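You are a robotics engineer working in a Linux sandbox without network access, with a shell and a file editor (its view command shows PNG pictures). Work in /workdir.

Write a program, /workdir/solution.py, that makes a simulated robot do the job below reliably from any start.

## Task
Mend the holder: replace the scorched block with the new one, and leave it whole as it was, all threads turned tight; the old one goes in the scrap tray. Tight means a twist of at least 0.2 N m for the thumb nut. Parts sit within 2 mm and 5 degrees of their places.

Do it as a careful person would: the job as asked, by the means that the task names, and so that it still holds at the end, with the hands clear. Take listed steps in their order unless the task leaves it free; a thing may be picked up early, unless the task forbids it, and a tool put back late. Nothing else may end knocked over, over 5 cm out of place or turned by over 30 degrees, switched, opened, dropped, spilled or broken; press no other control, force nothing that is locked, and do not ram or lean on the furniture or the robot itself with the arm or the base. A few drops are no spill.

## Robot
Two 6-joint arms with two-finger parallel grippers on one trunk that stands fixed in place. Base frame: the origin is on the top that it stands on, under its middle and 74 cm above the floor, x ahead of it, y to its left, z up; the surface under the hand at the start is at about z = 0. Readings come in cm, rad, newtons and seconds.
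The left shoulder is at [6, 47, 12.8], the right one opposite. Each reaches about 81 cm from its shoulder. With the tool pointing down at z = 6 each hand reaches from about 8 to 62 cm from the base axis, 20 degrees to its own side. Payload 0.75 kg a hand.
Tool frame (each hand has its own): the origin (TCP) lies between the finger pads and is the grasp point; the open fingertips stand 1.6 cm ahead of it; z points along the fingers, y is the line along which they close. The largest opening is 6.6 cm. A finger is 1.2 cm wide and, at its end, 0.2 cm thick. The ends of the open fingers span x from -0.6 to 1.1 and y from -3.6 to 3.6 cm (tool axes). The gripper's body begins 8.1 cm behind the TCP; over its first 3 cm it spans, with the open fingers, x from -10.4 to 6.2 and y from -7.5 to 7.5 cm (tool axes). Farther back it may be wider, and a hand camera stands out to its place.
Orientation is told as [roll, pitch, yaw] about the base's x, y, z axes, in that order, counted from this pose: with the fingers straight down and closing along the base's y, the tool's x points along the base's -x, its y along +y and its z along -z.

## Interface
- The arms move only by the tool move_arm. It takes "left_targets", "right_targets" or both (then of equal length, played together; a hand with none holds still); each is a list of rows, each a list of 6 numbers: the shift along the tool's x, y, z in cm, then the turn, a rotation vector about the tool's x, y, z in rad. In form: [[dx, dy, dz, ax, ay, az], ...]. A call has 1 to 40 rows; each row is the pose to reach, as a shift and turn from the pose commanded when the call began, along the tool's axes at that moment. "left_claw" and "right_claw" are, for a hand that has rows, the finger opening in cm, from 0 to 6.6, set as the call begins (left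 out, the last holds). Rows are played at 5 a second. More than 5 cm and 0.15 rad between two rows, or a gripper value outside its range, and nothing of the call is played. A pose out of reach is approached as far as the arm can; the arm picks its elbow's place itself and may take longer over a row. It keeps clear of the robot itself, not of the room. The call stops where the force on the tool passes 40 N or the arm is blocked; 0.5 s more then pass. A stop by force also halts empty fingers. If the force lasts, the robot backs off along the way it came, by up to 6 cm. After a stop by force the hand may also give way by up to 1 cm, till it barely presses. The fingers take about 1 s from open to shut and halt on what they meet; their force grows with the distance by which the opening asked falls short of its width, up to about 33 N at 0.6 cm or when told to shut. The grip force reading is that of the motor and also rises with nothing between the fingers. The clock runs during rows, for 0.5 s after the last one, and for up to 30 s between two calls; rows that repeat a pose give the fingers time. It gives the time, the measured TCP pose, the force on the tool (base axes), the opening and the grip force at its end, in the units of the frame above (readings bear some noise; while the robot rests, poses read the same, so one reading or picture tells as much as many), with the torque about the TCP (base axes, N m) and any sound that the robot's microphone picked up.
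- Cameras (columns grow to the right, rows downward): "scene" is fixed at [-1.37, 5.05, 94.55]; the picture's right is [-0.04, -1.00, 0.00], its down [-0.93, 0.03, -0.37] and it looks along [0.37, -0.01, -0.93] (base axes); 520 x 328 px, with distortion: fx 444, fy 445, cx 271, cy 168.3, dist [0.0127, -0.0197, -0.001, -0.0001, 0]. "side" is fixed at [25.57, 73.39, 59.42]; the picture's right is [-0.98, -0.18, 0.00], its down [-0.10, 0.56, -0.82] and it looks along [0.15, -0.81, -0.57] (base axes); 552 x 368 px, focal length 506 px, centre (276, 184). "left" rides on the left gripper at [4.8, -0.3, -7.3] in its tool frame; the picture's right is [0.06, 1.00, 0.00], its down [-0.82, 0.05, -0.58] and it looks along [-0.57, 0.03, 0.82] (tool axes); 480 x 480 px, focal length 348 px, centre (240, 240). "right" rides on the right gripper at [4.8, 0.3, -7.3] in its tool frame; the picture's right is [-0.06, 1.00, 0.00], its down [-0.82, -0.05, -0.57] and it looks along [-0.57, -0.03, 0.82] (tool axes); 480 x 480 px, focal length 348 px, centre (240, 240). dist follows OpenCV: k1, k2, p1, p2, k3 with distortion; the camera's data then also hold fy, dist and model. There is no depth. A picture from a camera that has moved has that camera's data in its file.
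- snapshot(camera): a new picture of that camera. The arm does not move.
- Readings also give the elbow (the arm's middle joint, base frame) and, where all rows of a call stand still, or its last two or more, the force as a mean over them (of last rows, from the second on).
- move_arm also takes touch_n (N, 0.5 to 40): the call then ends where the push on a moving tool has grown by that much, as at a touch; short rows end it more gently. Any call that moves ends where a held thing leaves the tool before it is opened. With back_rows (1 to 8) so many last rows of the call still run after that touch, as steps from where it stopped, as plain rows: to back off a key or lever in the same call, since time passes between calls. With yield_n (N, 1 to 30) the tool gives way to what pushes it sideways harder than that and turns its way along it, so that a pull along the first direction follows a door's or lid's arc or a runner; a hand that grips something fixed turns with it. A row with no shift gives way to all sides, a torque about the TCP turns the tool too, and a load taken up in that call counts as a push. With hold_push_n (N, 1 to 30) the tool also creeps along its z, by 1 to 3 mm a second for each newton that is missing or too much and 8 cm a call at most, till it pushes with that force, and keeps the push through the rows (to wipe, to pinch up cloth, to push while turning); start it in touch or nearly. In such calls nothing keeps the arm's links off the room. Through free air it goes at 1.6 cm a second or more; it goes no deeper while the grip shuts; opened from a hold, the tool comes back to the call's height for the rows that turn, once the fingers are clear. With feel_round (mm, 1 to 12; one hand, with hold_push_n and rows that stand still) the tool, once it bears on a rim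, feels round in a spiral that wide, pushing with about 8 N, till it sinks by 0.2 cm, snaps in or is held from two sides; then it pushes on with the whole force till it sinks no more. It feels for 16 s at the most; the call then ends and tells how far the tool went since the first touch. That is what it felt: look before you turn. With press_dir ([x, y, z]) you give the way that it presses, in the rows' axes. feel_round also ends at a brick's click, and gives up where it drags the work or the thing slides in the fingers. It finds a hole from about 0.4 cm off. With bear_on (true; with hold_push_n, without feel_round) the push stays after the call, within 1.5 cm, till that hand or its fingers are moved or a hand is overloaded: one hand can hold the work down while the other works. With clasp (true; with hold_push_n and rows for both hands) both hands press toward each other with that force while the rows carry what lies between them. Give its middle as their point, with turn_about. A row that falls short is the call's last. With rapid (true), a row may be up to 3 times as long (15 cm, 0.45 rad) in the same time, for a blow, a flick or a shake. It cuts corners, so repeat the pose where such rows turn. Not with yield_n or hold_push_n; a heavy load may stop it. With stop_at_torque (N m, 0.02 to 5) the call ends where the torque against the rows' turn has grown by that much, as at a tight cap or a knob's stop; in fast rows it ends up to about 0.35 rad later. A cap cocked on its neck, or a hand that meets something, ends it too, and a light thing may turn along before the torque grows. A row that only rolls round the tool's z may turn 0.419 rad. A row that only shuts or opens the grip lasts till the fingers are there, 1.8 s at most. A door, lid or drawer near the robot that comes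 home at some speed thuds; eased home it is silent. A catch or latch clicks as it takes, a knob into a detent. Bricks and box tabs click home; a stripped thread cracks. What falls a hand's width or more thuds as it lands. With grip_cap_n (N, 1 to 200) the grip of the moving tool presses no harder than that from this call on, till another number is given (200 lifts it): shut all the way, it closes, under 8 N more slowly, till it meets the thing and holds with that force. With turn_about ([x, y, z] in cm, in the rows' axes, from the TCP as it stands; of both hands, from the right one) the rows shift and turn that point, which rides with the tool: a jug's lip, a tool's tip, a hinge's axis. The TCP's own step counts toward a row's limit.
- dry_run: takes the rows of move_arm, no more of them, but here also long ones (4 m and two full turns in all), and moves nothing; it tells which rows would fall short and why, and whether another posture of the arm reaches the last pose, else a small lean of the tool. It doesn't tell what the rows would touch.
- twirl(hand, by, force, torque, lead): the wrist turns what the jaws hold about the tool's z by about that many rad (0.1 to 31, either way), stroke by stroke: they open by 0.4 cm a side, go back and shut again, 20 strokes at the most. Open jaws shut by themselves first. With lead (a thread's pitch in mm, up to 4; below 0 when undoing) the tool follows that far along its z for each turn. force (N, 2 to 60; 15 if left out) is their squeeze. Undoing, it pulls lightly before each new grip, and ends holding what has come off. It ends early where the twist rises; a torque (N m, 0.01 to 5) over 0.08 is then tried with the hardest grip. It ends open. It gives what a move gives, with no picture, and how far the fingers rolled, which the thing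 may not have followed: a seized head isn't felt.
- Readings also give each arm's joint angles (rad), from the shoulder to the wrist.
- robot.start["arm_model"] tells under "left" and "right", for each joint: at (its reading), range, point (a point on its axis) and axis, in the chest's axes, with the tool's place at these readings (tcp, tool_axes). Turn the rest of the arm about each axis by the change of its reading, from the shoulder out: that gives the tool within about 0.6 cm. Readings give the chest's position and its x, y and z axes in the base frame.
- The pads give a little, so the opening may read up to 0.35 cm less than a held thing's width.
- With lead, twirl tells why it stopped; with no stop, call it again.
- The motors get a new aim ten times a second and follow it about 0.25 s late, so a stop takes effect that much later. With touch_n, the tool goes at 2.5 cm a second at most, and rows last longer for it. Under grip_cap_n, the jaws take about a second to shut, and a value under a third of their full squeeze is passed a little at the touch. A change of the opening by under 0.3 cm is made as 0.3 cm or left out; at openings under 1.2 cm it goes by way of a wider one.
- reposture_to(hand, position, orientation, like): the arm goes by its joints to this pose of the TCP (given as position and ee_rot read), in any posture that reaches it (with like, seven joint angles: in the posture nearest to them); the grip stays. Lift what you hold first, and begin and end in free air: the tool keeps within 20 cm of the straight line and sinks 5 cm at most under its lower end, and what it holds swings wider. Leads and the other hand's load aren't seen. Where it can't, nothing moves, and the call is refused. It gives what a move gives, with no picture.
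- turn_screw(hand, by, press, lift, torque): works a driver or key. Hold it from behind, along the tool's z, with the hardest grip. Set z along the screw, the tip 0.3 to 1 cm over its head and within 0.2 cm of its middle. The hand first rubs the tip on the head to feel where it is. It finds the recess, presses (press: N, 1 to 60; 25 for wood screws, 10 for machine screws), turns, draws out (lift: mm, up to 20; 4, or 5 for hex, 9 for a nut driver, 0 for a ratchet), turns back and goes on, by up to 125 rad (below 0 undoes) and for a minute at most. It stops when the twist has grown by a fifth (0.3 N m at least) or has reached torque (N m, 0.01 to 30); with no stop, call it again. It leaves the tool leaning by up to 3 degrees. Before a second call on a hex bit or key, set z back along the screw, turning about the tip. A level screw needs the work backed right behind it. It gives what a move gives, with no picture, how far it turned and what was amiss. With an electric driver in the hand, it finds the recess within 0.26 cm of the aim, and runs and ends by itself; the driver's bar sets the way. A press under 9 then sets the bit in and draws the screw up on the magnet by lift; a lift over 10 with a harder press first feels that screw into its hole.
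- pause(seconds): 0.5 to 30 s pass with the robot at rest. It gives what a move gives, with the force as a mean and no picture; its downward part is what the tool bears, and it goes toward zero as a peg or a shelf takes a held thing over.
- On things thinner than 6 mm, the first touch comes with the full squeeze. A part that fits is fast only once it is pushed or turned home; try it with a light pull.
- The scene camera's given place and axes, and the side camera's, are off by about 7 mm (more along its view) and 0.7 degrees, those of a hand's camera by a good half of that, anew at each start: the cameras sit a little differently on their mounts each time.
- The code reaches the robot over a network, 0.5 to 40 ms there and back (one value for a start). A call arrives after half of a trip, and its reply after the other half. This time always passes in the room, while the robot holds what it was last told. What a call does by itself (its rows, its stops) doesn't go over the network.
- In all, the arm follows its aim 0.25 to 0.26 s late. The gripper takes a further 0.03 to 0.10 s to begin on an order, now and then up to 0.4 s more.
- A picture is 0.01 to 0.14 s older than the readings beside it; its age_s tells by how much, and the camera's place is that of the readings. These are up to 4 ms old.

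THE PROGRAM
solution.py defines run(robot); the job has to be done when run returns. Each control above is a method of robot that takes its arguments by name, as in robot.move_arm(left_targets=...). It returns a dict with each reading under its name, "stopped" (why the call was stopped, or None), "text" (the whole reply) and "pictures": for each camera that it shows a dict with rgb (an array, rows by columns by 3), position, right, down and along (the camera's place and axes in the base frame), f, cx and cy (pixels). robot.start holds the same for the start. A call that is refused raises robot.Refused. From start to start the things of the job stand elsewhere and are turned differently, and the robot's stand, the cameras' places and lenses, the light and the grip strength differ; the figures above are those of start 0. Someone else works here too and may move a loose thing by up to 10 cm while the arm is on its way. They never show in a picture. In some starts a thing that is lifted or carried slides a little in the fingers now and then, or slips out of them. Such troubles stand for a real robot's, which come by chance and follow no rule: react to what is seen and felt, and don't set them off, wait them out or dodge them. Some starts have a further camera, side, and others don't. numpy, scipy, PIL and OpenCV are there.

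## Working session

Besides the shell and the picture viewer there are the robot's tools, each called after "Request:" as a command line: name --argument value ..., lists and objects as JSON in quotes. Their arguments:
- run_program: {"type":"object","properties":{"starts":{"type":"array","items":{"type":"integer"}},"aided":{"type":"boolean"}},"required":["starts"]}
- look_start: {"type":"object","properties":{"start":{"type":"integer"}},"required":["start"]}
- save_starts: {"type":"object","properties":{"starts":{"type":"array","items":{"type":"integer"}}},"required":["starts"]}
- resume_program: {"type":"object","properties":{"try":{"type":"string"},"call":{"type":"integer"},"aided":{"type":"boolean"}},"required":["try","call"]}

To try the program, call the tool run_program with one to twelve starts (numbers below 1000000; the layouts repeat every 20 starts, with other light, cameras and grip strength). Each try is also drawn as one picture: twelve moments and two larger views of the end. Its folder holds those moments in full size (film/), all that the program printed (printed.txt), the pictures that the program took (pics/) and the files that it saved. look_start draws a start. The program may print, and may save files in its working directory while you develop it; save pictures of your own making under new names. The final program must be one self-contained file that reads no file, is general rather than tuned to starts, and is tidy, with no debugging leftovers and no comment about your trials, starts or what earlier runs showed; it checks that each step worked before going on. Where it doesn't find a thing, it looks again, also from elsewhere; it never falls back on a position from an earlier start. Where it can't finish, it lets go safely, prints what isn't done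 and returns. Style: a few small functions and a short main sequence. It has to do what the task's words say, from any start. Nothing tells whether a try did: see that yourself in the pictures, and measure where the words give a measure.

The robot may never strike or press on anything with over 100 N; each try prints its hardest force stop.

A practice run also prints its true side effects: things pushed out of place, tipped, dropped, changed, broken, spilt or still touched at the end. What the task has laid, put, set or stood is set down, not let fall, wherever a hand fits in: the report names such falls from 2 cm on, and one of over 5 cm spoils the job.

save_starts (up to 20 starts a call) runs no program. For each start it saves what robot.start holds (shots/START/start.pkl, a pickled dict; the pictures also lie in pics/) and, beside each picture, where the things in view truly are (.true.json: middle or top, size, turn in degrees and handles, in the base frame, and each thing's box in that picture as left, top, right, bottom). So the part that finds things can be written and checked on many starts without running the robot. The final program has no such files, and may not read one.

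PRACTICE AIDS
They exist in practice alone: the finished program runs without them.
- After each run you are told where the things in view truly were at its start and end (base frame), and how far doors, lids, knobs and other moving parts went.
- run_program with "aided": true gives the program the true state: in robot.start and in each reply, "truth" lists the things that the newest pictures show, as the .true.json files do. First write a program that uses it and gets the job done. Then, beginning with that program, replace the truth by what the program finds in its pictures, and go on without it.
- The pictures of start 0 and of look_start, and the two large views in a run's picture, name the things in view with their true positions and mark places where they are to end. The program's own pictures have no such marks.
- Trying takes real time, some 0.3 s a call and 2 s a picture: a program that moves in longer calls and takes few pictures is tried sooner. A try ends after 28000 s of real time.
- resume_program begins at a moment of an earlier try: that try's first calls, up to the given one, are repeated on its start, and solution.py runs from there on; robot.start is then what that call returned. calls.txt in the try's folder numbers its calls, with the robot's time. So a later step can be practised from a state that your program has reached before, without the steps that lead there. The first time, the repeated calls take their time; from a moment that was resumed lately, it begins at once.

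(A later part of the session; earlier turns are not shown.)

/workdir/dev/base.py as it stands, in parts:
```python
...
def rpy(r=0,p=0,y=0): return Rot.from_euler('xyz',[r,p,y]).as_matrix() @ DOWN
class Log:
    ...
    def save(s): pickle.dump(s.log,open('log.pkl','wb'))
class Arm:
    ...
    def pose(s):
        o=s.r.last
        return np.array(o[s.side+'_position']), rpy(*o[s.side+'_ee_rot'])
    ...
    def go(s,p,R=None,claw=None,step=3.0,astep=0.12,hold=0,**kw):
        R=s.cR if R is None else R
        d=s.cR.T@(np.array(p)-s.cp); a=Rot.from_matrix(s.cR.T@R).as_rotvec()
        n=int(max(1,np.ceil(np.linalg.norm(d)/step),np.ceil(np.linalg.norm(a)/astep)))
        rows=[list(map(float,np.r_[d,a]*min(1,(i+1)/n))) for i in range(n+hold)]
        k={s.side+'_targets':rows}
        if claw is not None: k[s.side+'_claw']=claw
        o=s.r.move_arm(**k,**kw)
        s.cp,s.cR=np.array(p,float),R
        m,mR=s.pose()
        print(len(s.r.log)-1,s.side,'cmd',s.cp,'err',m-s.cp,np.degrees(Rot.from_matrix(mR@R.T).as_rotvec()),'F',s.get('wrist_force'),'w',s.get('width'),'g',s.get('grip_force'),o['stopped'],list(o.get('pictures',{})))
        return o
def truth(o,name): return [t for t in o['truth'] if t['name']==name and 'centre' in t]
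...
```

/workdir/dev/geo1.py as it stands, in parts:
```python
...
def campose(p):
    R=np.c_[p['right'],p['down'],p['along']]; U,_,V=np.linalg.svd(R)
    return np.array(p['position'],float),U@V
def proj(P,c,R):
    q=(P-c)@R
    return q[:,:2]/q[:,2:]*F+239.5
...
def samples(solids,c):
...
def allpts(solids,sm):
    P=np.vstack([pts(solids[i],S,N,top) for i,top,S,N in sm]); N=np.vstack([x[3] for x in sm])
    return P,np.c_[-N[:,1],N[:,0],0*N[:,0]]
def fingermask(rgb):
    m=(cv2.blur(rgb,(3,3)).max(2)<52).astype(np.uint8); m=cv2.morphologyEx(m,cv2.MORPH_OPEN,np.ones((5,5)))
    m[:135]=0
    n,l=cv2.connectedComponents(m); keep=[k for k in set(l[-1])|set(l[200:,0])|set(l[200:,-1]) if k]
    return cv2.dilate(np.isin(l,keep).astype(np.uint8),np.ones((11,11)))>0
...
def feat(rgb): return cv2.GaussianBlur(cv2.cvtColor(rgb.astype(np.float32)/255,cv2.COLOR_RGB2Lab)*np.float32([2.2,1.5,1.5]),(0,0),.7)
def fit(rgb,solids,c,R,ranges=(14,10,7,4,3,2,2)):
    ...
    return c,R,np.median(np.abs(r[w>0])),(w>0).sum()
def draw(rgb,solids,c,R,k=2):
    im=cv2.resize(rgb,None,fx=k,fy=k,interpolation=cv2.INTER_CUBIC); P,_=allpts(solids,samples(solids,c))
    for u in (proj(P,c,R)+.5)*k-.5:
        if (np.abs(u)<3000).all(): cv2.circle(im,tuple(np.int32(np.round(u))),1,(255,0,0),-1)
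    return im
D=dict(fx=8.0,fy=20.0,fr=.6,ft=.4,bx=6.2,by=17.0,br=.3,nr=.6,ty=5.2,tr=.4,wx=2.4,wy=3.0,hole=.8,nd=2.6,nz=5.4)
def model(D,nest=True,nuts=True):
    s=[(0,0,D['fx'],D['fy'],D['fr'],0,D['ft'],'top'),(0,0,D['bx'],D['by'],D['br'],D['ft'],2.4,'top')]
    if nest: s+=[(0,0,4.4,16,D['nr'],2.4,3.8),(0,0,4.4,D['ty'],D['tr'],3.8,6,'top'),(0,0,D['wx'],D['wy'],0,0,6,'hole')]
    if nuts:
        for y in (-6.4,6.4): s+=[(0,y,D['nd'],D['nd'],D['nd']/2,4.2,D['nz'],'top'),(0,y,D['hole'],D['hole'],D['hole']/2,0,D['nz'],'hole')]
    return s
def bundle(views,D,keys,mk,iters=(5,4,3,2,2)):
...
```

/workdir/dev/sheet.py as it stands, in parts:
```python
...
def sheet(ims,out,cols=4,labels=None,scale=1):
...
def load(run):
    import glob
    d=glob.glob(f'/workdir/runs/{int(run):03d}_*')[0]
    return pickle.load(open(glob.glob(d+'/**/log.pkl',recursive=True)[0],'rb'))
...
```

View /workdir/view/a.png

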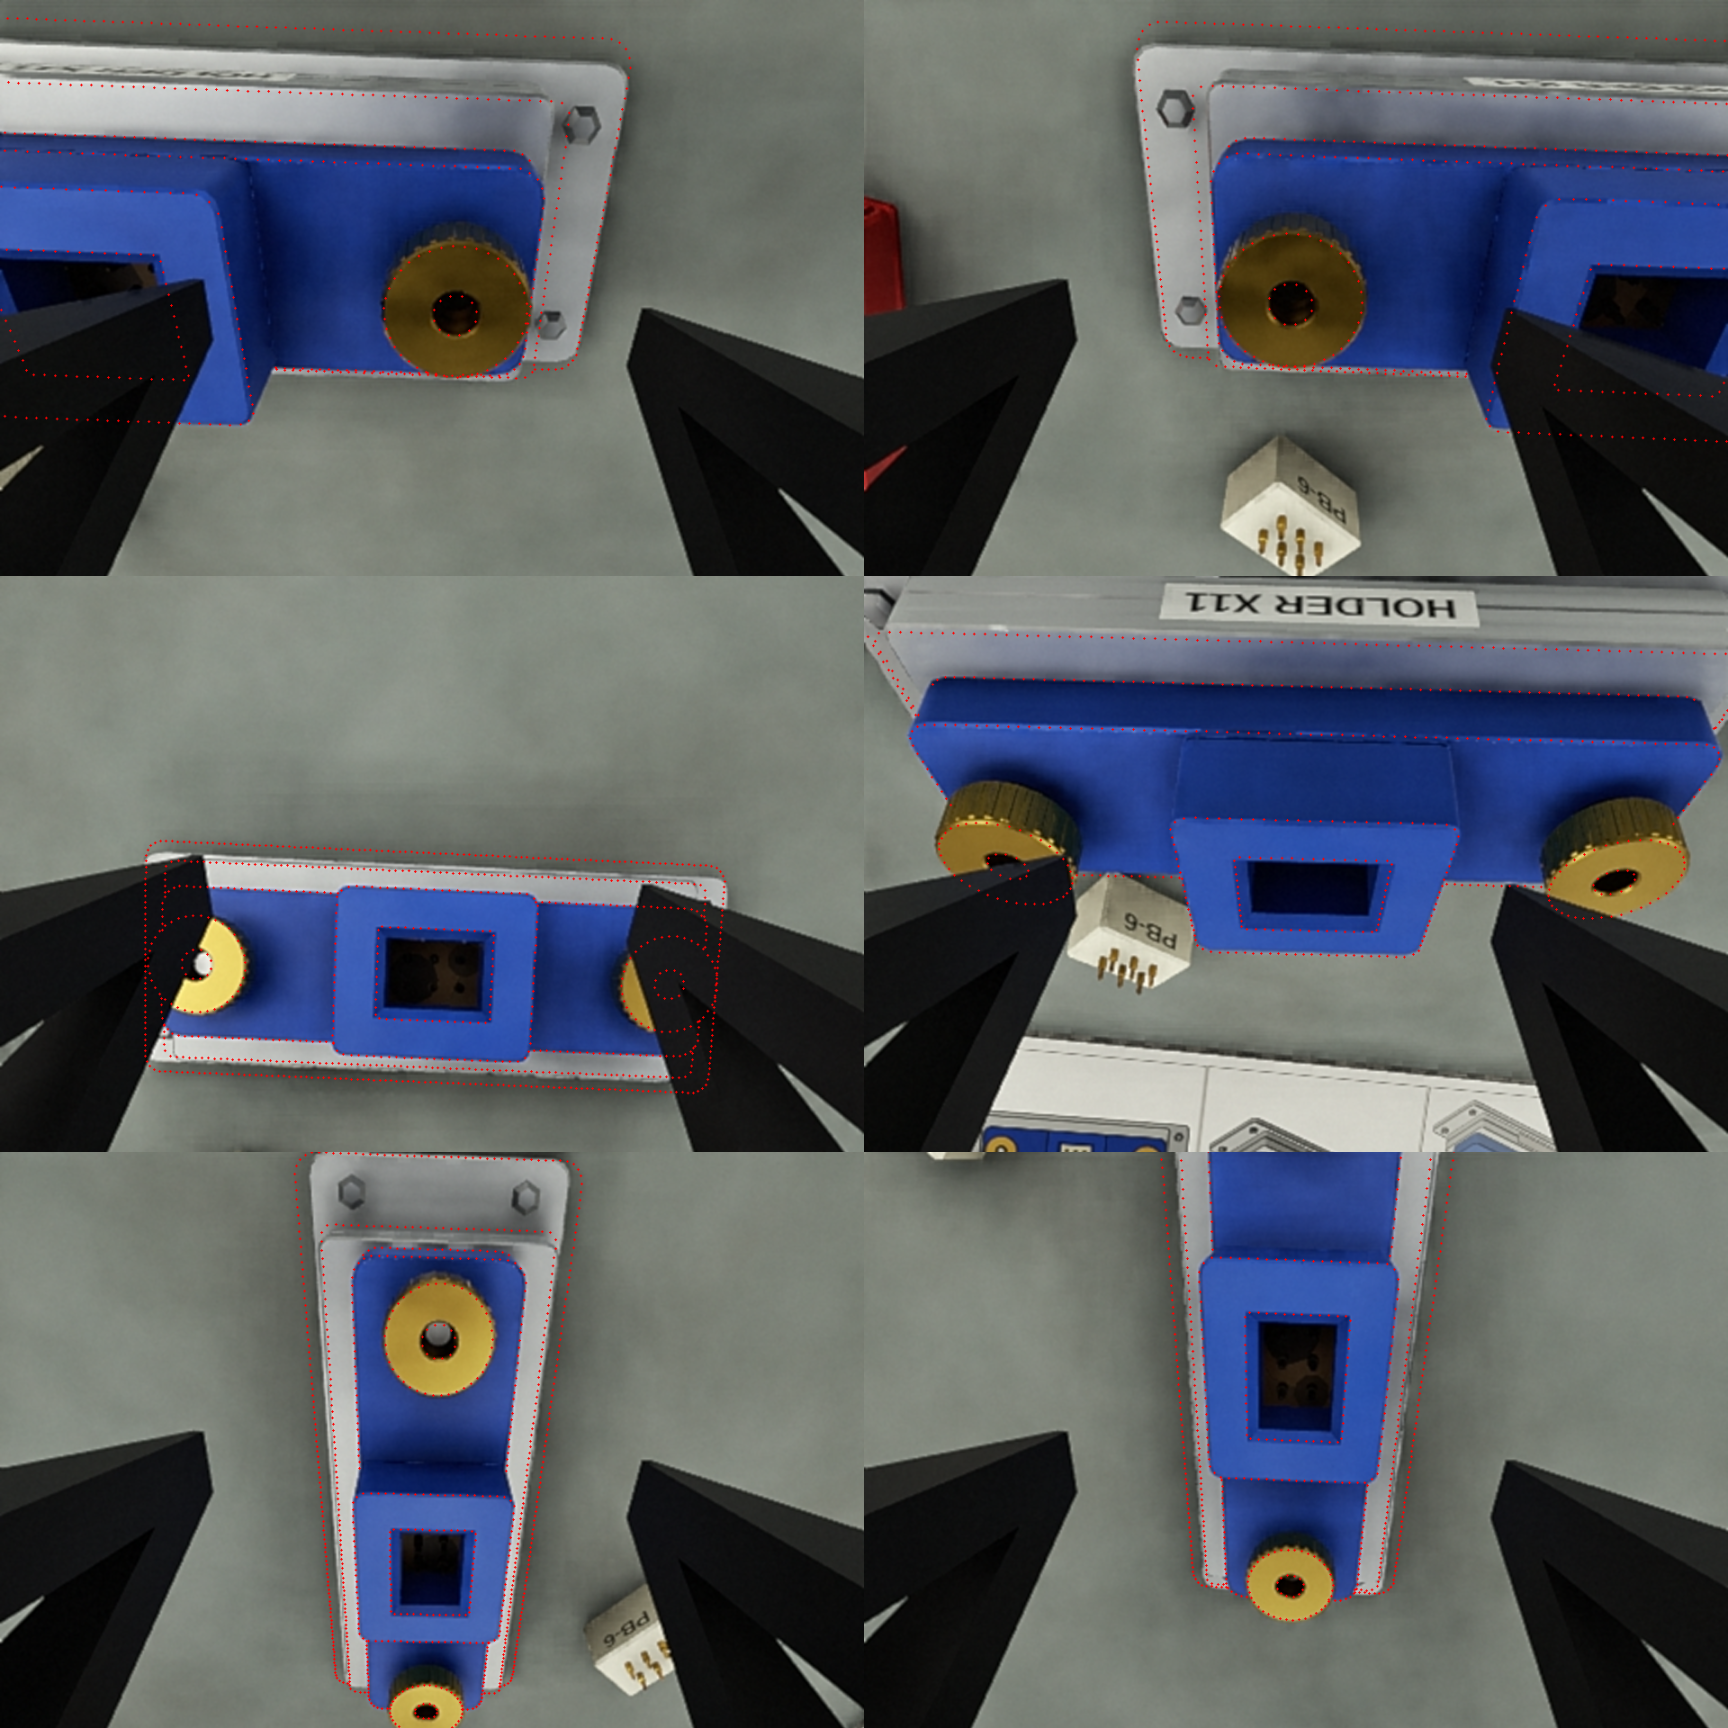

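```bash
cd /workdir/dev; cat > z.py <<'E'
from geo1 import *
log=load(2); H=np.array([29.5,10,0]); views=[]
D.update(fx=7.2,by=16.3,bx=6.1)
for i in (7,9,13,15,17,19,11):
    p=log[i][2]['pictures']['left']; c0,R0=campose(p); c0-=H
    c,R,e,n=fit(p['rgb'],model(D)[2:],c0,R0)
    views.append(dict(rgb=p['rgb'],c=c,R=R,c0=c0,R0=R0))
D=bundle(views,D,[k for k in D if k not in('nz',)],lambda D,v:model(D))
for v in views: print(v['c']-v['c0'],np.degrees(Rot.from_matrix(v['R']@v['R0'].T).as_rotvec()))
sheet([draw(v['rgb'],model(D),v['c'],v['R'])[:500] for v in (views[0],views[4])],'../view/a.png',2,None,.8)
E
time python3 z.py
```

```text
5 0.30131702623468093 {'fx': 7.16, 'fy': 20.06, 'fr': 0.59, 'ft': 0.51, 'bx': 6.33, 'by': 16.33, 'br': 0.38, 'nr': 0.61, 'ty': 5.19, 'tr': 0.36, 'wx': 2.35, 'wy': 3.1, 'hole': 0.86, 'nd': 2.68}
4 0.27419357169111136 {'fx': 7.17, 'fy': 20.1, 'fr': 0.59, 'ft': 0.49, 'bx': 6.37, 'by': 16.33, 'br': 0.4, 'nr': 0.62, 'ty': 5.19, 'tr': 0.34, 'wx': 2.35, 'wy': 3.1, 'hole': 0.86, 'nd': 2.69}
3 0.23256512095872886 {'fx': 7.17, 'fy': 20.11, 'fr': 0.58, 'ft': 0.48, 'bx': 6.37, 'by': 16.32, 'br': 0.39, 'nr': 0.61, 'ty': 5.19, 'tr': 0.35, 'wx': 2.35, 'wy': 3.1, 'hole': 0.86, 'nd': 2.69}
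2 0.17784269274648873 {'fx': 7.17, 'fy': 20.09, 'fr': 0.56, 'ft': 0.48, 'bx': 6.35, 'by': 16.31, 'br': 0.36, 'nr': 0.62, 'ty': 5.19, 'tr': 0.34, 'wx': 2.35, 'wy': 3.11, 'hole': 0.86, 'nd': 2.68}
2 0.1629712097182013 {'fx': 7.17, 'fy': 20.09, 'fr': 0.57, 'ft': 0.49, 'bx': 6.34, 'by': 16.31, 'br': 0.35, 'nr': 0.62, 'ty': 5.19, 'tr': 0.34, 'wx': 2.35, 'wy': 3.11, 'hole': 0.86, 'nd': 2.68}
[ 0.03   0.214 -0.079] [-0.924 -0.755 -1.735]
[ 0.046  0.266 -0.197] [-1.397 -0.623 -1.673]
[-0.031  0.155 -0.371] [-1.513 -0.922 -0.548]
[0.028 0.165 0.128] [-0.102  0.961 -2.429]
[ 0.131 -0.473 -0.069] [-0.083 -0.619 -1.617]
[-0.616 -0.024 -0.097] [-0.533 -1.688 -1.658]
[-0.01   0.145 -0.165] [-0.698 -0.893 -1.711]
real	0m4.936s
user	0m7.188s
sys	0m0.080s
```

View /workdir/view/a.png

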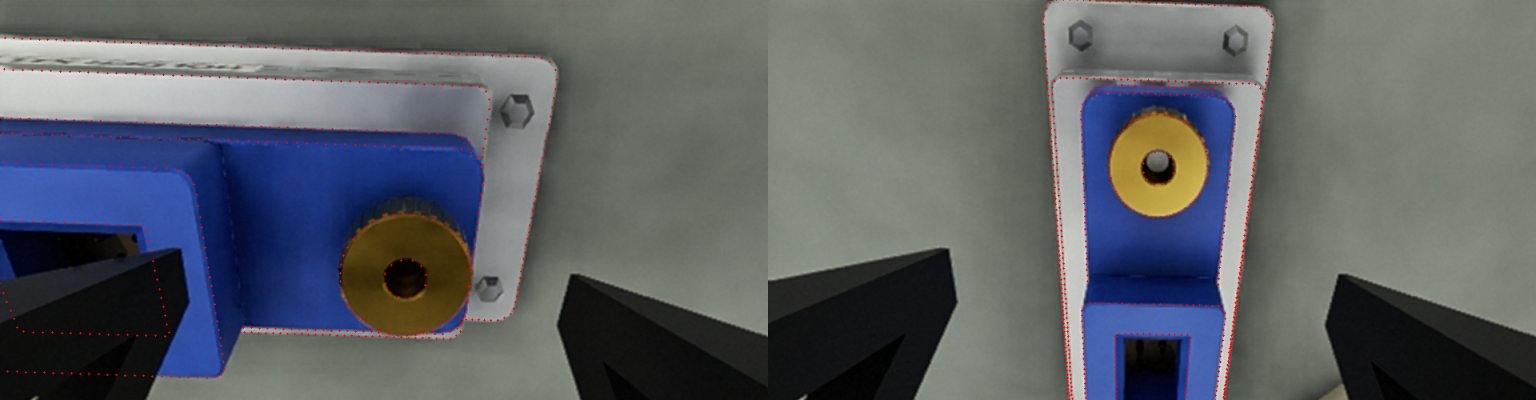

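```bash
cd /workdir; python3 - <<'E'
s=open('dev/base.py').read()
s=s.replace("""        m,mR=s.pose()
        print(len(s.r.log)-1,s.side,'cmd'""","""        m,mR=s.pose()
        if o['stopped']: s.cp,s.cR=m,mR; print(len(s.r.log)-1,'STOP',o['stopped'],m)
        if VERB: print(len(s.r.log)-1,s.side,'cmd'""").replace("DOWN = ","VERB=False\nDOWN = ",1)
open('dev/base.py','w').write(s)
E
cat > dev/e2.py <<'E'
def run(robot):
    r=Log(robot)
    try:
        A={'left':Arm(r,'left'),'right':Arm(r,'right')}
        c=np.array(truth(robot.start,'connector nest')[0]['centre']); c[2]=0
        rng=np.random.default_rng(int(c[0]+c[1]))
        for side,sg in (('left',1),('right',-1)):
            L=A[side]; O=A['right' if side=='left' else 'left']
            O.go([25,-sg*35,22],rpy())
            sh=np.array([6,47*sg,0])
            poses=[([-2,0,14],(0,0,0)),([-2,4*sg,14],(0,0,0)),([0,6.4*sg,9],(0,0,0)),([0,6.4*sg,9],(0,0,-1.5*sg)),([0,6.4*sg,9],(0,0,-3*sg)),([0,6.4*sg,9],(0,0,-1.5*sg)),([0,6.4*sg,9],(0,0,0)),([0,6.4*sg,9],(0,0,1.4*sg)),
              ([0,0,9],(0,0,0)),([0,-4*sg,9],(0,0,0)),([0,0,9],(0,0,0)),([0,0,13],(0,0.5,0)),([-3,0,10],(0,-.3,0)),([-7,0,12],(0,0,0)),([0,12*sg,12],(0,0,-1.5*sg)),([6,3*sg,12],(0,0,-2.8*sg)),([0,3*sg,12],(0.3,0,0)),([0,3*sg,12],(-0.3,0,0))]
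            for d,o in poses:
                p=c+d; R=rpy(*o); w=p-20*R[:,2]
                if np.linalg.norm(w-sh-[0,0,12.8])>59.5: continue
                L.go(p,R,hold=1,claw=float(rng.choice([6.6,6.6,5,3.5])))
                r.snapshot(camera=side)
            L.go([25,sg*35,22],rpy())
            for w in (6.6,5,4,3,2,0):
                L.go(L.cp,claw=w,hold=1); r.snapshot(camera=side)
    finally: r.save()
E
cat dev/base.py dev/e2.py > solution.py
```

```text
(no output)
```

Request:
run_program --starts '[7,10,12,18]' --aided true

```text
start 7: the program ran to its end; ended at 107 s after 96 calls; force stops 0; side effects: none; picture: runs/005_start7/film.png
truly, at the start (base frame, cm): block middle [35.9, -10.7, 1.7], turned 126.0 degrees; connector nest middle [29.5, 0.0, 4.2], turned -90.0 degrees; thumb nut middle [29.5, 6.4, 4.6], turned -90.0 degrees; thumb nut middle [29.5, -6.4, 4.6], turned -90.0 degrees; scorched block middle [29.5, 0.0, 3.1], turned -90.0 degrees; scrap tray top [15.7, -13.1, 0.4], turned 40.0 degrees; test holder leaflet middle [58.8, 1.8, 13.3], turned -105.0 degrees; scrap tray middle [15.7, -13.1, 1.4], turned 40.0 degrees; parts bin middle [37.0, -57.0, 5.0], turned -92.0 degrees
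truly, at the end (base frame, cm): block middle [35.9, -10.7, 1.7], turned 126.0 degrees; connector nest middle [29.5, 0.0, 4.2], turned -90.0 degrees; thumb nut middle [29.5, 6.4, 4.6], turned -90.0 degrees; thumb nut middle [29.5, -6.4, 4.6], turned -90.0 degrees; scorched block middle [29.5, 0.0, 3.1], turned -90.0 degrees; scrap tray top [15.7, -13.1, 0.4], turned 40.0 degrees; parts bin middle [37.0, 56.0, 5.0], turned -88.0 degrees; scrap tray middle [15.7, -13.1, 1.4], turned 40.0 degrees; parts bin middle [37.0, -57.0, 5.0], turned -92.0 degrees

start 10: the program ran to its end; ended at 114 s after 100 calls; force stops 0; side effects: none; picture: runs/005_start10/film.png
truly, at the start (base frame, cm): block middle [22.3, 12.2, 1.7], turned -73.0 degrees; connector nest middle [24.5, 0.0, 4.2], turned -90.0 degrees; thumb nut middle [24.5, 6.4, 4.6], turned -90.0 degrees; thumb nut middle [24.5, -6.4, 4.6], turned -90.0 degrees; scorched block middle [24.5, 0.0, 3.1], turned -90.0 degrees; scrap tray top [21.8, -26.9, 0.4], turned -77.0 degrees; test holder leaflet middle [55.9, 11.0, 13.3], turned -94.0 degrees; scrap tray middle [21.8, -26.9, 1.4], turned -77.0 degrees; parts bin middle [32.0, -57.0, 5.0], turned -92.0 degrees
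truly, at the end (base frame, cm): block middle [22.3, 12.2, 1.7], turned -73.0 degrees; connector nest middle [24.5, 0.0, 4.2], turned -90.0 degrees; thumb nut middle [24.5, 6.4, 4.6], turned -90.0 degrees; thumb nut middle [24.5, -6.4, 4.6], turned -90.0 degrees; scorched block middle [24.5, 0.0, 3.1], turned -90.0 degrees; scrap tray top [21.8, -26.9, 0.4], turned -77.0 degrees; scrap tray middle [21.8, -26.9, 1.4], turned -77.0 degrees; parts bin middle [32.0, 56.0, 5.0], turned -88.0 degrees; parts bin middle [32.0, -57.0, 5.0], turned -92.0 degrees; test holder leaflet middle [55.9, 11.0, 13.3], turned -94.0 degrees

start 12: the program ran to its end; ended at 110 s after 96 calls; force stops 0; side effects: none; picture: runs/005_start12/film.png
truly, at the start (base frame, cm): block middle [37.3, 18.1, 1.7], turned 98.0 degrees; connector nest middle [29.5, 0.0, 4.2], turned -90.0 degrees; thumb nut middle [29.5, 6.4, 4.6], turned -90.0 degrees; thumb nut middle [29.5, -6.4, 4.6], turned -90.0 degrees; scorched block middle [29.5, 0.0, 3.1], turned -90.0 degrees; scrap tray top [27.3, -23.5, 0.4], turned -94.0 degrees; scrap tray middle [27.3, -23.5, 1.4], turned -94.0 degrees; test holder leaflet middle [60.6, -4.4, 13.3], turned -91.0 degrees
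truly, at the end (base frame, cm): block middle [37.3, 18.1, 1.7], turned 98.0 degrees; connector nest middle [29.5, 0.0, 4.2], turned -90.0 degrees; thumb nut middle [29.5, 6.4, 4.6], turned -90.0 degrees; thumb nut middle [29.5, -6.4, 4.6], turned -90.0 degrees; scorched block middle [29.5, 0.0, 3.1], turned -90.0 degrees; scrap tray top [27.3, -23.5, 0.4], turned -94.0 degrees; scrap tray middle [27.3, -23.5, 1.4], turned -94.0 degrees; parts bin middle [37.0, 56.0, 5.0], turned -88.0 degrees; parts bin middle [37.0, -57.0, 5.0], turned -92.0 degrees

start 18: the program ran to its end; ended at 113 s after 100 calls; force stops 0; side effects: none; picture: runs/005_start18/film.png
truly, at the start (base frame, cm): block middle [32.5, 1.4, 1.7], turned 97.0 degrees; connector nest middle [24.5, 0.0, 4.2], turned -90.0 degrees; thumb nut middle [24.5, 6.4, 4.6], turned -90.0 degrees; thumb nut middle [24.5, -6.4, 4.6], turned -90.0 degrees; scorched block middle [24.5, 0.0, 3.1], turned -90.0 degrees; scrap tray top [22.9, -23.8, 0.4], turned -98.0 degrees; test holder leaflet middle [51.8, 7.5, 13.3], turned -108.0 degrees; scrap tray middle [22.9, -23.8, 1.4], turned -98.0 degrees; parts bin middle [32.0, -57.0, 5.0], turned -92.0 degrees
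truly, at the end (base frame, cm): block middle [32.5, 1.4, 1.7], turned 97.0 degrees; connector nest middle [24.5, 0.0, 4.2], turned -90.0 degrees; thumb nut middle [24.5, 6.4, 4.6], turned -90.0 degrees; thumb nut middle [24.5, -6.4, 4.6], turned -90.0 degrees; scorched block middle [24.5, 0.0, 3.1], turned -90.0 degrees; scrap tray top [22.9, -23.8, 0.4], turned -98.0 degrees; scrap tray middle [22.9, -23.8, 1.4], turned -98.0 degrees; parts bin middle [32.0, 56.0, 5.0], turned -88.0 degrees; parts bin middle [32.0, -57.0, 5.0], turned -92.0 degrees; test holder leaflet middle [51.8, 7.5, 13.3], turned -108.0 degrees; harness clip middle [58.9, -54.6, 1.2], turned -20.0 degrees
```

```bash
cd /workdir/dev; python3 - <<'E'
s=open('sheet.py').read()
s=s.replace("d=glob.glob(f'/workdir/runs/{int(run):03d}_*')[0]","run=str(run); a,_,b=run.partition(':'); d=glob.glob(f'/workdir/runs/{int(a):03d}_start'+(b or '*'))[0]")
open('sheet.py','w').write(s)
s=open('geo1.py').read()
s=s.replace("D=dict(fx=8.0,fy=20.0,fr=.6,ft=.4,bx=6.2,by=17.0,br=.3,nr=.6,ty=5.2,tr=.4,wx=2.4,wy=3.0,hole=.8,nd=2.6,nz=5.4)","D=dict(fx=7.17,fy=20.09,fr=.57,ft=.49,bx=6.35,by=16.32,br=.36,nr=.62,ty=5.2,tr=.34,wx=2.35,wy=3.1,hole=.86,nd=2.68,nz=5.4)")
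s=s.replace("def draw(","""def coarse(rgb,solids,c,R,rad=60):
    img=cv2.GaussianBlur(feat(rgb),(0,0),1.6); mask=fingermask(rgb)
    gx,gy=cv2.Sobel(img,-1,1,0)/8,cv2.Sobel(img,-1,0,1)/8
    G=[]
    for a in np.arange(8)*np.pi/8:
        g=np.linalg.norm(gx*np.cos(a)+gy*np.sin(a),axis=-1)-np.linalg.norm(-gx*np.sin(a)+gy*np.cos(a),axis=-1)
        G.append(np.pad(np.clip(g,0,5)*~mask,2*rad))
    P,T=allpts(solids,samples(solids,c)); best=(-1,)
    for yaw in np.radians(np.arange(-6,6.1,1.5)):
        R1=Rot.from_rotvec([0,0,yaw]).as_matrix()@R
        u=proj(P,c,R1); t=proj(P+T*.02,c,R1)-u; k=np.int32(np.round(np.arctan2(-t[:,0],t[:,1])/(np.pi/8)))%8
        S=np.zeros((2*rad+1,)*2,np.float32)
        for (x,y),kk in zip(np.int32(np.round(u))+rad,k):
            if 0<=x<479+2*rad and 0<=y<479+2*rad: S+=G[kk][y:y+2*rad+1,x:x+2*rad+1]
        if S.max()>best[0]: best=(S.max(),R1,np.array(np.unravel_index(S.argmax(),S.shape))[::-1]-rad,u)
    _,R1,d,u=best; u=u[((u>0)&(u<480)).all(1)].mean(0)
    a,b=np.r_[u-239.5,F],np.r_[u+d-239.5,F]
    return c,R1@Rot.align_vectors([a],[b])[0].as_matrix()
def draw(""")
open('geo1.py','w').write(s)
E
cat > cal1.py <<'E'
from geo1 import *
import pickle
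out={}
for st in (7,10,12,18):
    log=load(f'5:{st}'); H=np.array([t for t in log[0][2]['truth'] if t['name']=='connector nest'][0]['centre']); H[2]=0
    V=[]
    for i,(n,k,o) in enumerate(log):
        if n!='snapshot': continue
        side=k['camera']; rd=log[i-1][2]
        if rd[side+'_position'][2]>20: continue
        p=o['pictures'][side]; c0,R0=campose(p); c0-=H
        c,R=coarse(p['rgb'],model(D),c0,R0)
        c,R,e,m=fit(p['rgb'],model(D),c,R,(10,7,5,4,3,2,2))
        V.append(dict(i=i,side=side,rd={a:b for a,b in rd.items() if a not in('pictures','truth')},c0=c0+H,R0=R0,c=c+H,R=R,e=e,m=m,H=H,rgb=p['rgb']))
        if st in (7,10): print(st,side,i,(c-c0).round(2),np.degrees(Rot.from_matrix(R@R0.T).as_rotvec()).round(1),round(e,2),m,np.round(rd[side+'_ee_rot'],1))
    out[st]=(V,log[0][2]['arm_model'],log[0][2]['chest position'])
pickle.dump(out,open('cal1.pkl','wb'))
E
time python3 cal1.py
```

```text
7 left 3 [-1.21 -0.62  0.58] [-2.  -3.3 -3.3] 0.2 574 [-0. -0. -0.]
7 left 5 [-1.12 -0.69  0.57] [-1.7 -3.2 -3.5] 0.31 524 [0. 0. 0.]
7 left 7 [-1.41 -0.56  0.57] [-1.8 -4.2 -3.9] 0.22 306 [0. 0. 0.]
7 left 9 [-0.59 -0.21  0.64] [-1.1 -3.1 -3.8] 0.17 469 [-0.   0.  -1.5]
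7 left 11 [-0.22 -0.75  1.07] [-0.4 -3.4 -3.8] 0.21 328 [-0.  0. -3.]
7 left 13 [-0.59 -0.23  0.63] [-1.2 -3.2 -3.9] 0.17 451 [-0.   0.  -1.5]
7 left 15 [-1.03 -0.57  0.54] [-1.6 -2.8 -4. ] 0.38 316 [ 0.  0. -0.]
7 left 17 [ 0.17 -0.35  0.14] [-2.8  0.1 -3.6] 0.3 119 [ 0.  -0.   1.4]
7 left 19 [-1.21 -0.7   0.56] [-1.6 -3.3 -3.5] 0.25 416 [-0. -0.  0.]
7 left 21 [-1.15 -0.69  0.6 ] [-2.  -2.9 -3.2] 0.36 324 [ 0. -0. -0.]
7 left 23 [-1.18 -0.67  0.54] [-1.7 -3.3 -3.7] 0.2 334 [0. 0. 0.]
7 left 25 [ 0.57 -0.16  0.24] [-0.7  3.4 -3.9] 0.18 267 [ 0.  -0.3 -0. ]
7 left 27 [-1.14 -0.62  0.6 ] [-2.4 -2.9 -3.5] 0.22 359 [ 0. -0. -0.]
7 left 29 [-0.56 -0.11  0.63] [-1.  -3.2 -3.8] 0.24 487 [-0.   0.  -1.5]
7 left 31 [-0.24 -0.53  1.03] [-0.7 -3.6 -3.1] 0.17 374 [ 0.   0.  -2.8]
7 left 33 [-1.17 -0.71  0.48] [-2.2 -2.6 -3.5] 0.2 397 [ 0.3 -0.  -0. ]
7 left 35 [-1.1  -0.4   0.57] [-1.4 -4.  -3.3] 0.25 480 [-0.3  0.   0. ]
7 right 51 [-0.73  0.09 -0.25] [ 0.6 -0.1 -0.5] 0.21 545 [-0.  0.  0.]
7 right 53 [-0.71  0.14 -0.19] [ 0.5 -0.1 -0.6] 0.25 479 [-0.  0. -0.]
7 right 55 [-0.73  0.08 -0.11] [ 0.7 -0.3 -0.6] 0.23 299 [-0.  0. -0.]
7 right 57 [-0.08 -0.28 -0.18] [-0.2  0.1 -0.5] 0.21 518 [-0.   0.   1.5]
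7 right 59 [ 0.18  0.27 -0.14] [-0.3 -1.  -0.5] 0.15 271 [0. 0. 3.]
7 right 61 [-0.11 -0.29 -0.15] [-0.2 -0.  -0.4] 0.24 534 [0.  0.  1.5]
7 right 63 [-0.6   0.07 -0.13] [ 0.5  0.2 -0.6] 0.29 287 [-0.  0.  0.]
7 right 65 [-0.4   0.53 -0.12] [ 0.9 -0.7 -0.5] 0.35 197 [-0.  -0.  -1.4]
7 right 67 [-0.69  0.05 -0.24] [ 0.7 -0.2 -0.7] 0.22 402 [-0. -0. -0.]
7 right 69 [-0.7   0.1  -0.26] [ 0.6 -0.2 -0.6] 0.27 364 [-0. -0.  0.]
7 right 71 [-0.7   0.04 -0.2 ] [ 0.8 -0.1 -0.6] 0.21 346 [-0.  0.  0.]
7 right 73 [-0.58  0.08 -0.32] [ 0.8  0.7 -0.2] 0.2 334 [-0.  -0.3  0. ]
7 right 75 [-0.75  0.11 -0.28] [ 0.6 -0.1 -0.5] 0.22 311 [-0. -0.  0.]
7 right 77 [-0.14 -0.28 -0.15] [ 0.1 -0.1 -0.7] 0.19 574 [0.  0.  1.5]
7 right 79 [ 0.24  0.07 -0.15] [ 0.2 -1.  -0.7] 0.29 400 [0.  0.  2.8]
7 right 81 [-0.66  0.1  -0.16] [ 0.5 -0.  -0.7] 0.21 555 [ 0.3  0.  -0. ]
7 right 83 [-0.72  0.03 -0.29] [ 0.8 -0.4 -0.5] 0.19 392 [-0.3 -0.  -0. ]
10 left 3 [0.95 0.54 0.52] [0.4 3.1 0.7] 0.16 591 [-0. -0. -0.]
10 left 5 [0.9  0.46 0.51] [0.5 3.1 1. ] 0.15 496 [0. 0. 0.]
10 left 7 [0.91 0.39 0.45] [0.5 3.3 1.3] 0.25 315 [0. 0. 0.]
10 left 9 [0.3  0.31 0.32] [0.5 3.2 1.4] 0.17 543 [ 0.   0.  -1.5]
10 left 11 [ 0.03  0.81 -0.  ] [0.7 2.9 1.7] 0.27 269 [-0.  0. -3.]
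10 left 13 [0.24 0.3  0.31] [0.4 3.1 1.4] 0.15 585 [ 0.   0.  -1.5]
10 left 15 [0.91 0.46 0.49] [0.3 3.2 1.3] 0.26 327 [ 0. -0. -0.]
10 left 17 [ 0.92 -0.09 -0.07] [3.9 3.3 2. ] 0.32 134 [-0.  -0.   1.4]
10 left 19 [0.93 0.54 0.52] [0.2 3.1 1.1] 0.31 401 [ 0. -0.  0.]
10 left 21 [0.97 0.46 0.54] [0.5 3.1 0.8] 0.24 387 [ 0. -0.  0.]
10 left 23 [0.96 0.51 0.52] [0.2 3.2 1.1] 0.36 380 [ 0. -0.  0.]
10 left 25 [1.05 0.55 0.63] [-0.2  3.1 -0. ] 0.2 391 [ 0.   0.5 -0. ]
10 left 27 [0.73 0.59 0.26] [0.7 1.6 1.7] 0.15 390 [ 0.  -0.3 -0. ]
10 left 29 [1.01 0.46 0.59] [0.9 3.2 1.1] 0.16 239 [ 0. -0. -0.]
10 left 31 [0.1  0.35 0.26] [0.1 2.9 1.5] 0.11 647 [ 0.   0.  -1.5]
10 left 33 [0.05 0.83 0.06] [0.  3.  1.1] 0.33 428 [ 0.   0.  -2.8]
10 left 35 [0.98 0.55 0.51] [0.4 3.2 0.9] 0.2 365 [ 0.3 -0.  -0. ]
10 left 37 [0.96 0.41 0.48] [0.2 3.2 1.1] 0.32 533 [-0.3 -0.   0. ]
10 right 53 [ 0.41 -0.73  0.79] [-0.4  4.   0.8] 0.17 567 [-0. -0.  0.]
10 right 55 [ 0.39 -0.69  0.84] [-0.3  4.2  0.5] 0.17 484 [-0. -0.  0.]
10 right 57 [ 0.35 -0.59  0.79] [-0.4  3.9 -0.1] 0.2 326 [-0. -0.  0.]
10 right 59 [ 0.68 -0.74  0.48] [-0.5  3.8 -0.1] 0.18 581 [-0.   0.   1.5]
10 right 61 [ 0.72 -0.29  0.08] [-0.6  3.2  0. ] 0.16 290 [0. 0. 3.]
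10 right 63 [ 0.68 -0.75  0.47] [-0.5  3.7 -0.1] 0.17 571 [-0.   0.   1.5]
10 right 65 [ 0.4  -0.52  0.76] [-0.6  4.2 -0.1] 0.23 308 [-0. -0.  0.]
10 right 67 [ 0.35 -0.34  0.47] [ 0.2  3.7 -0.1] 0.13 209 [ 0.  -0.  -1.4]
10 right 69 [ 0.41 -0.73  0.77] [-0.   4.   0.3] 0.16 470 [-0. -0. -0.]
10 right 71 [-0.16 -0.78  0.29] [-0.1  0.1  0.8] 0.26 213 [-0. -0.  0.]
10 right 73 [ 0.45 -0.75  0.79] [-0.   4.1  0.3] 0.18 407 [-0. -0.  0.]
10 right 75 [0.8  0.49 1.03] [-3.2  4.   1.9] 0.35 315 [-0.   0.5 -0. ]
10 right 77 [ 0.15 -0.79  0.29] [-1.4  2.7 -0.5] 0.19 376 [-0.  -0.3  0. ]
10 right 79 [ 0.42 -0.63  0.79] [-0.9  4.   0.3] 0.23 293 [-0. -0.  0.]
10 right 81 [ 0.58 -0.77  0.44] [-0.1  3.7 -0.1] 0.23 621 [-0.   0.   1.5]
10 right 83 [ 0.93 -0.47  0.08] [0.2 3.8 0.7] 0.35 395 [0.  0.  2.8]
10 right 85 [-0.83 -0.4  -0.37] [-1.1 -3.   0.1] 0.28 181 [ 0.3 -0.   0. ]
10 right 87 [ 0.41 -0.75  0.92] [-0.1  4.6  0.5] 0.16 367 [-0.3 -0.   0. ]
real	1m17.222s
user	1m12.286s
sys	0m3.817s
```

```bash
cd /workdir/dev; cat > cal2.py <<'E'
from geo1 import *
import pickle
from base import rpy
out=pickle.load(open('cal1.pkl','rb'))
def fk(m,q,chest):
    R=np.eye(3); t=np.zeros(3); ax=[];pt=[]
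    for a,p,d in zip(np.array(m['axis']),np.array(m['point']),np.array(q)-m['at']):
        ax.append(R@a); pt.append(R@p+t+chest)
        Q=Rot.from_rotvec(a*d).as_matrix(); t=t+R@(p-Q@p); R=R@Q
    return R@m['tcp']+t+chest,R@np.array(m['tool_axes']).T,np.array(ax),np.array(pt)
def pred(x,v,kind):
    s=v['side']; p=np.array(v['rd'][s+'_position']); R=rpy(*v['rd'][s+'_ee_rot'])
    ax,pt=v['ax'],v['pt']
    if kind=='const': dp,dw=x[6:9],x[9:12]
    else:
        dq=np.insert(x[6:12],2,0)
        if kind in('joint+g','joint+g+t'):
            g=np.array([np.cross(pt[5]-pt[j],[0,0,-1])@ax[j] for j in range(7)]); g[5]=np.cross(p-pt[5],[0,0,-1])@ax[5]
            dq=dq+g*np.array([0,x[12],0,x[13],0,x[14],0])/30
        dw=dq@ax; dp=dq@np.cross(ax,p-pt)
        if kind.endswith('+t'): dp=dp+x[15:18]
    Q=Rot.from_rotvec(dw).as_matrix()
    return p+dp+Q@(v['c0']-p+R@x[:3]), Q@v['R0']@Rot.from_rotvec(x[3:6]).as_matrix()
for st,(V,am,ch) in out.items():
  for side in('left','right'):
    W=[v for v in V if v['side']==side]
    for v in W: _,_,v['ax'],v['pt']=fk(am[side],v['rd'][side+'_joint angles'],np.array(ch))
    for kind in('const','joint','joint+t','joint+g+t'):
        def res(x):
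            o=[]
            for v in W:
                c,R=pred(x,v,kind); a=v['c']+v['R'][:,2]*0; tgt=v['H']+[0,0,4]+[0,np.clip(v['c'][1]-v['H'][1],-6,6),0]
                o.append(np.r_[((tgt-c)@R-(tgt-v['c'])@v['R'])*10,np.degrees(Rot.from_matrix(R@v['R'].T).as_rotvec())*2])
            return np.r_[np.ravel(o),x*np.r_[[1]*3,[50]*3,[3 if kind!='const' else .3]*6,[10]*3,[.5]*3]]
        s=least_squares(res,np.zeros(18),loss='cauchy',f_scale=.7); r=s.fun[:-18].reshape(-1,6)/[1,1,1,2,2,2]
        print(st,side,kind,np.percentile(np.abs(r),75,axis=0).round(2),'cam',s.x[:3].round(2),np.degrees(s.x[3:6]).round(1),np.degrees(s.x[6:15]).round(1) if kind!='const' else '',s.x[15:].round(2))
E
python3 cal2.py
```

```text
7 left const [0.61 0.45 0.79 0.43 0.34 0.27] cam [ 0.46 -0.08 -0.92] [ 0.3 -1.5  1.5]  [0. 0. 0.]
7 left joint [0.59 0.62 0.64 0.17 0.27 0.15] cam [ 0.41 -0.29 -0.49] [ 0.2 -0.3 -0.1] [ 1.6 -0.9  0.8 -2.4 -2.7 -1.5  0.   0.   0. ] [0. 0. 0.]
7 left joint+t [0.23 0.35 0.47 0.16 0.31 0.12] cam [ 0.43 -0.27 -0.57] [ 0.2 -0.3 -0.1] [ 0.8 -0.5  0.3 -2.4 -2.7 -2.3 -0.  -0.  -0. ] [-0.73 -0.21  0.02]
7 left joint+g+t [0.28 0.34 0.37 0.18 0.3  0.12] cam [ 0.43 -0.27 -0.41] [ 0.2 -0.3 -0.1] [ 0.7 -0.5  1.7 -2.4 -2.4 -2.4  0.1 -1.8  0.8] [-0.81 -0.17  0.11]
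7 right const [0.3  0.69 0.38 0.15 0.22 0.11] cam [ 0.45 -0.12 -0.08] [0.5 0.  0.4]  [0. 0. 0.]
7 right joint [0.27 0.64 0.41 0.17 0.24 0.08] cam [ 0.45 -0.15  0.  ] [0.4 0.2 0.2] [ 0.4 -0.   0.4 -0.2 -0.8  0.9  0.   0.   0. ] [0. 0. 0.]
7 right joint+t [0.29 0.3  0.31 0.14 0.18 0.09] cam [ 0.44 -0.15  0.01] [0.4 0.2 0.1] [-0.   0.5  0.  -0.2 -1.1  0.6  0.   0.   0. ] [-0.4  -0.05  0.32]
7 right joint+g+t [0.3  0.29 0.31 0.14 0.17 0.09] cam [ 0.44 -0.15  0.04] [0.4 0.2 0.1] [-0.   0.7  0.  -0.2 -1.1  0.6 -0.1 -0.1  0.1] [-0.42 -0.07  0.38]
10 left const [0.84 0.76 0.42 0.25 0.16 0.42] cam [-0.38 -0.13  0.19] [ 0.  -0.3  0.5]  [0. 0. 0.]
10 left joint [0.6  0.47 0.54 0.23 0.25 0.17] cam [-0.35 -0.11 -0.  ] [ 0.1 -0.1 -0. ] [-1.5 -0.3 -0.1  2.6  1.9 -0.9  0.   0.   0. ] [0. 0. 0.]
10 left joint+t [0.27 0.21 0.46 0.2  0.2  0.12] cam [-0.37 -0.15  0.01] [ 0.1 -0.1 -0. ] [-0.6 -0.4  0.3  2.7  1.7  0.   0.  -0.  -0. ] [0.78 0.27 0.08]
10 left joint+g+t [0.2  0.25 0.4  0.19 0.18 0.13] cam [-0.38 -0.15  0.  ] [ 0.1 -0.1 -0. ] [-0.6 -0.2  1.5  2.7  1.8  0.  -0.  -1.5 -0.3] [0.76 0.35 0.1 ]
10 right const [0.55 0.58 0.84 0.43 0.24 0.48] cam [ 0.22 -0.35 -0.28] [ 0.2  1.3 -2.1]  [0. 0. 0.]
10 right joint [0.59 0.4  0.41 0.27 0.29 0.07] cam [ 0.23 -0.17 -0.31] [0.3 0.  0.1] [-1.7  0.1 -0.5  3.3  2.  -2.8  0.   0.   0. ] [0. 0. 0.]
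10 right joint+t [0.28 0.22 0.36 0.26 0.25 0.04] cam [ 0.23 -0.15 -0.28] [0.3 0.  0. ] [-1.1 -0.2 -0.1  3.4  1.9 -2.2  0.   0.  -0. ] [ 0.55 -0.09  0.01]
10 right joint+g+t [0.27 0.26 0.33 0.24 0.25 0.05] cam [ 0.22 -0.15 -0.31] [0.3 0.  0. ] [-1.1  0.1  1.1  3.4  2.  -2.2 -0.  -1.7 -0.6] [ 0.52 -0.21 -0.03]
12 left const [1.16 0.97 0.87 0.37 0.45 0.8 ] cam [ 0.44  0.05 -0.41] [ 0.1 -2.5  3.7]  [0. 0. 0.]
12 left joint [0.46 0.78 0.46 0.37 0.45 0.23] cam [ 0.37 -0.39 -0.4 ] [0.1 0.1 0.3] [ 1.7  0.6 -0.9 -4.  -0.5 -5.3  0.   0.   0. ] [0. 0. 0.]
12 left joint+t [0.19 0.21 0.38 0.31 0.42 0.24] cam [ 0.4  -0.37 -0.24] [0.1 0.2 0.2] [ 1.3  0.1 -0.2 -4.  -0.5 -5.9  0.  -0.   0. ] [-0.17 -0.44  0.04]
12 left joint+g+t [0.28 0.22 0.29 0.3  0.4  0.24] cam [ 0.39 -0.38 -0.21] [0.1 0.2 0.2] [ 1.3  0.7  0.3 -4.  -0.6 -5.9 -0.2 -0.8  0.2] [-0.24 -0.34  0.21]
12 right const [0.48 0.53 0.45 0.15 0.33 0.19] cam [ 0.39  0.16 -0.48] [ 0.1  1.2 -1.2]  [0. 0. 0.]
12 right joint [0.25 0.3  0.58 0.17 0.29 0.13] cam [ 0.36  0.35 -0.41] [0.1 0.1 0. ] [ 1.1  0.4  0.1 -2.2 -0.6 -2.3  0.   0.   0. ] [0. 0. 0.]
12 right joint+t [0.2  0.35 0.29 0.16 0.26 0.13] cam [ 0.36  0.33 -0.28] [0.1 0.1 0. ] [ 0.7  0.8  0.  -2.3 -1.  -2.6 -0.  -0.  -0. ] [-0.38  0.08  0.42]
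12 right joint+g+t [0.18 0.38 0.28 0.15 0.26 0.12] cam [ 0.36  0.33 -0.29] [0.1 0.1 0. ] [ 0.7  0.4  0.6 -2.3 -0.8 -2.6  0.1 -0.6 -0. ] [-0.35  0.12  0.3 ]
18 left const [0.16 0.36 0.37 0.13 0.12 0.1 ] cam [ 0.02 -0.83 -0.26] [-0.1  1.6 -2.3]  [0. 0. 0.]
18 left joint [0.2  0.25 0.39 0.1  0.11 0.1 ] cam [ 0.07 -0.6  -0.33] [-0.1 -0.   0. ] [ 0.  -0.1  0.1 -0.   0.2  3.1  0.   0.   0. ] [0. 0. 0.]
18 left joint+t [0.15 0.26 0.35 0.13 0.11 0.1 ] cam [ 0.07 -0.59 -0.27] [-0.1 -0.   0. ] [-0.  -0.1  0.3 -0.   0.1  3.1  0.  -0.   0. ] [ 0.01 -0.05  0.15]
18 left joint+g+t [0.19 0.21 0.26 0.12 0.11 0.1 ] cam [ 0.07 -0.59 -0.25] [-0.1 -0.   0. ] [ 0.  -0.2  1.5 -0.   0.2  3.1  0.1 -1.6  0.1] [-0.01  0.01  0.14]
18 right const [0.48 0.94 1.95 0.46 0.21 0.53] cam [ 0.18 -0.72 -0.29] [-0.   0.2  0.3]  [0. 0. 0.]
18 right joint [0.54 0.61 0.58 0.44 0.35 0.21] cam [ 0.19 -0.73 -0.59] [0.1 0.3 0.2] [-1.   0.3 -1.   1.3  2.4 -0.3  0.   0.   0. ] [0. 0. 0.]
18 right joint+t [0.25 0.47 0.99 0.29 0.37 0.18] cam [ 0.19 -0.73 -0.56] [0.1 0.3 0.2] [-0.3 -0.2 -0.3  1.3  2.3  0.4  0.   0.   0. ] [ 0.65  0.02 -0.01]
18 right joint+g+t [0.26 0.37 0.89 0.32 0.39 0.18] cam [ 0.18 -0.72 -0.56] [0.1 0.3 0.2] [-0.3 -0.2  1.   1.3  2.5  0.4  0.1 -1.7 -0.1] [ 0.63 -0.05 -0.06]
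```

```bash
cd /workdir/dev; cat > z.py <<'E'
from geo1 import *
log=load('5:10')
ims=[(log[i-1][2]['left_width'],o['pictures']['left']['rgb']) for i,(n,k,o) in enumerate(log) if n=='snapshot' and k['camera']=='left' and log[i-1][2]['left_position'][2]>20]
g=lambda a:(255*(a/255.)**.5).astype(np.uint8)
sheet([g(a[100:]) for w,a in ims],'../view/a.png',3,[w for w,a in ims])
E
python3 z.py
```

```text
(no output)
```

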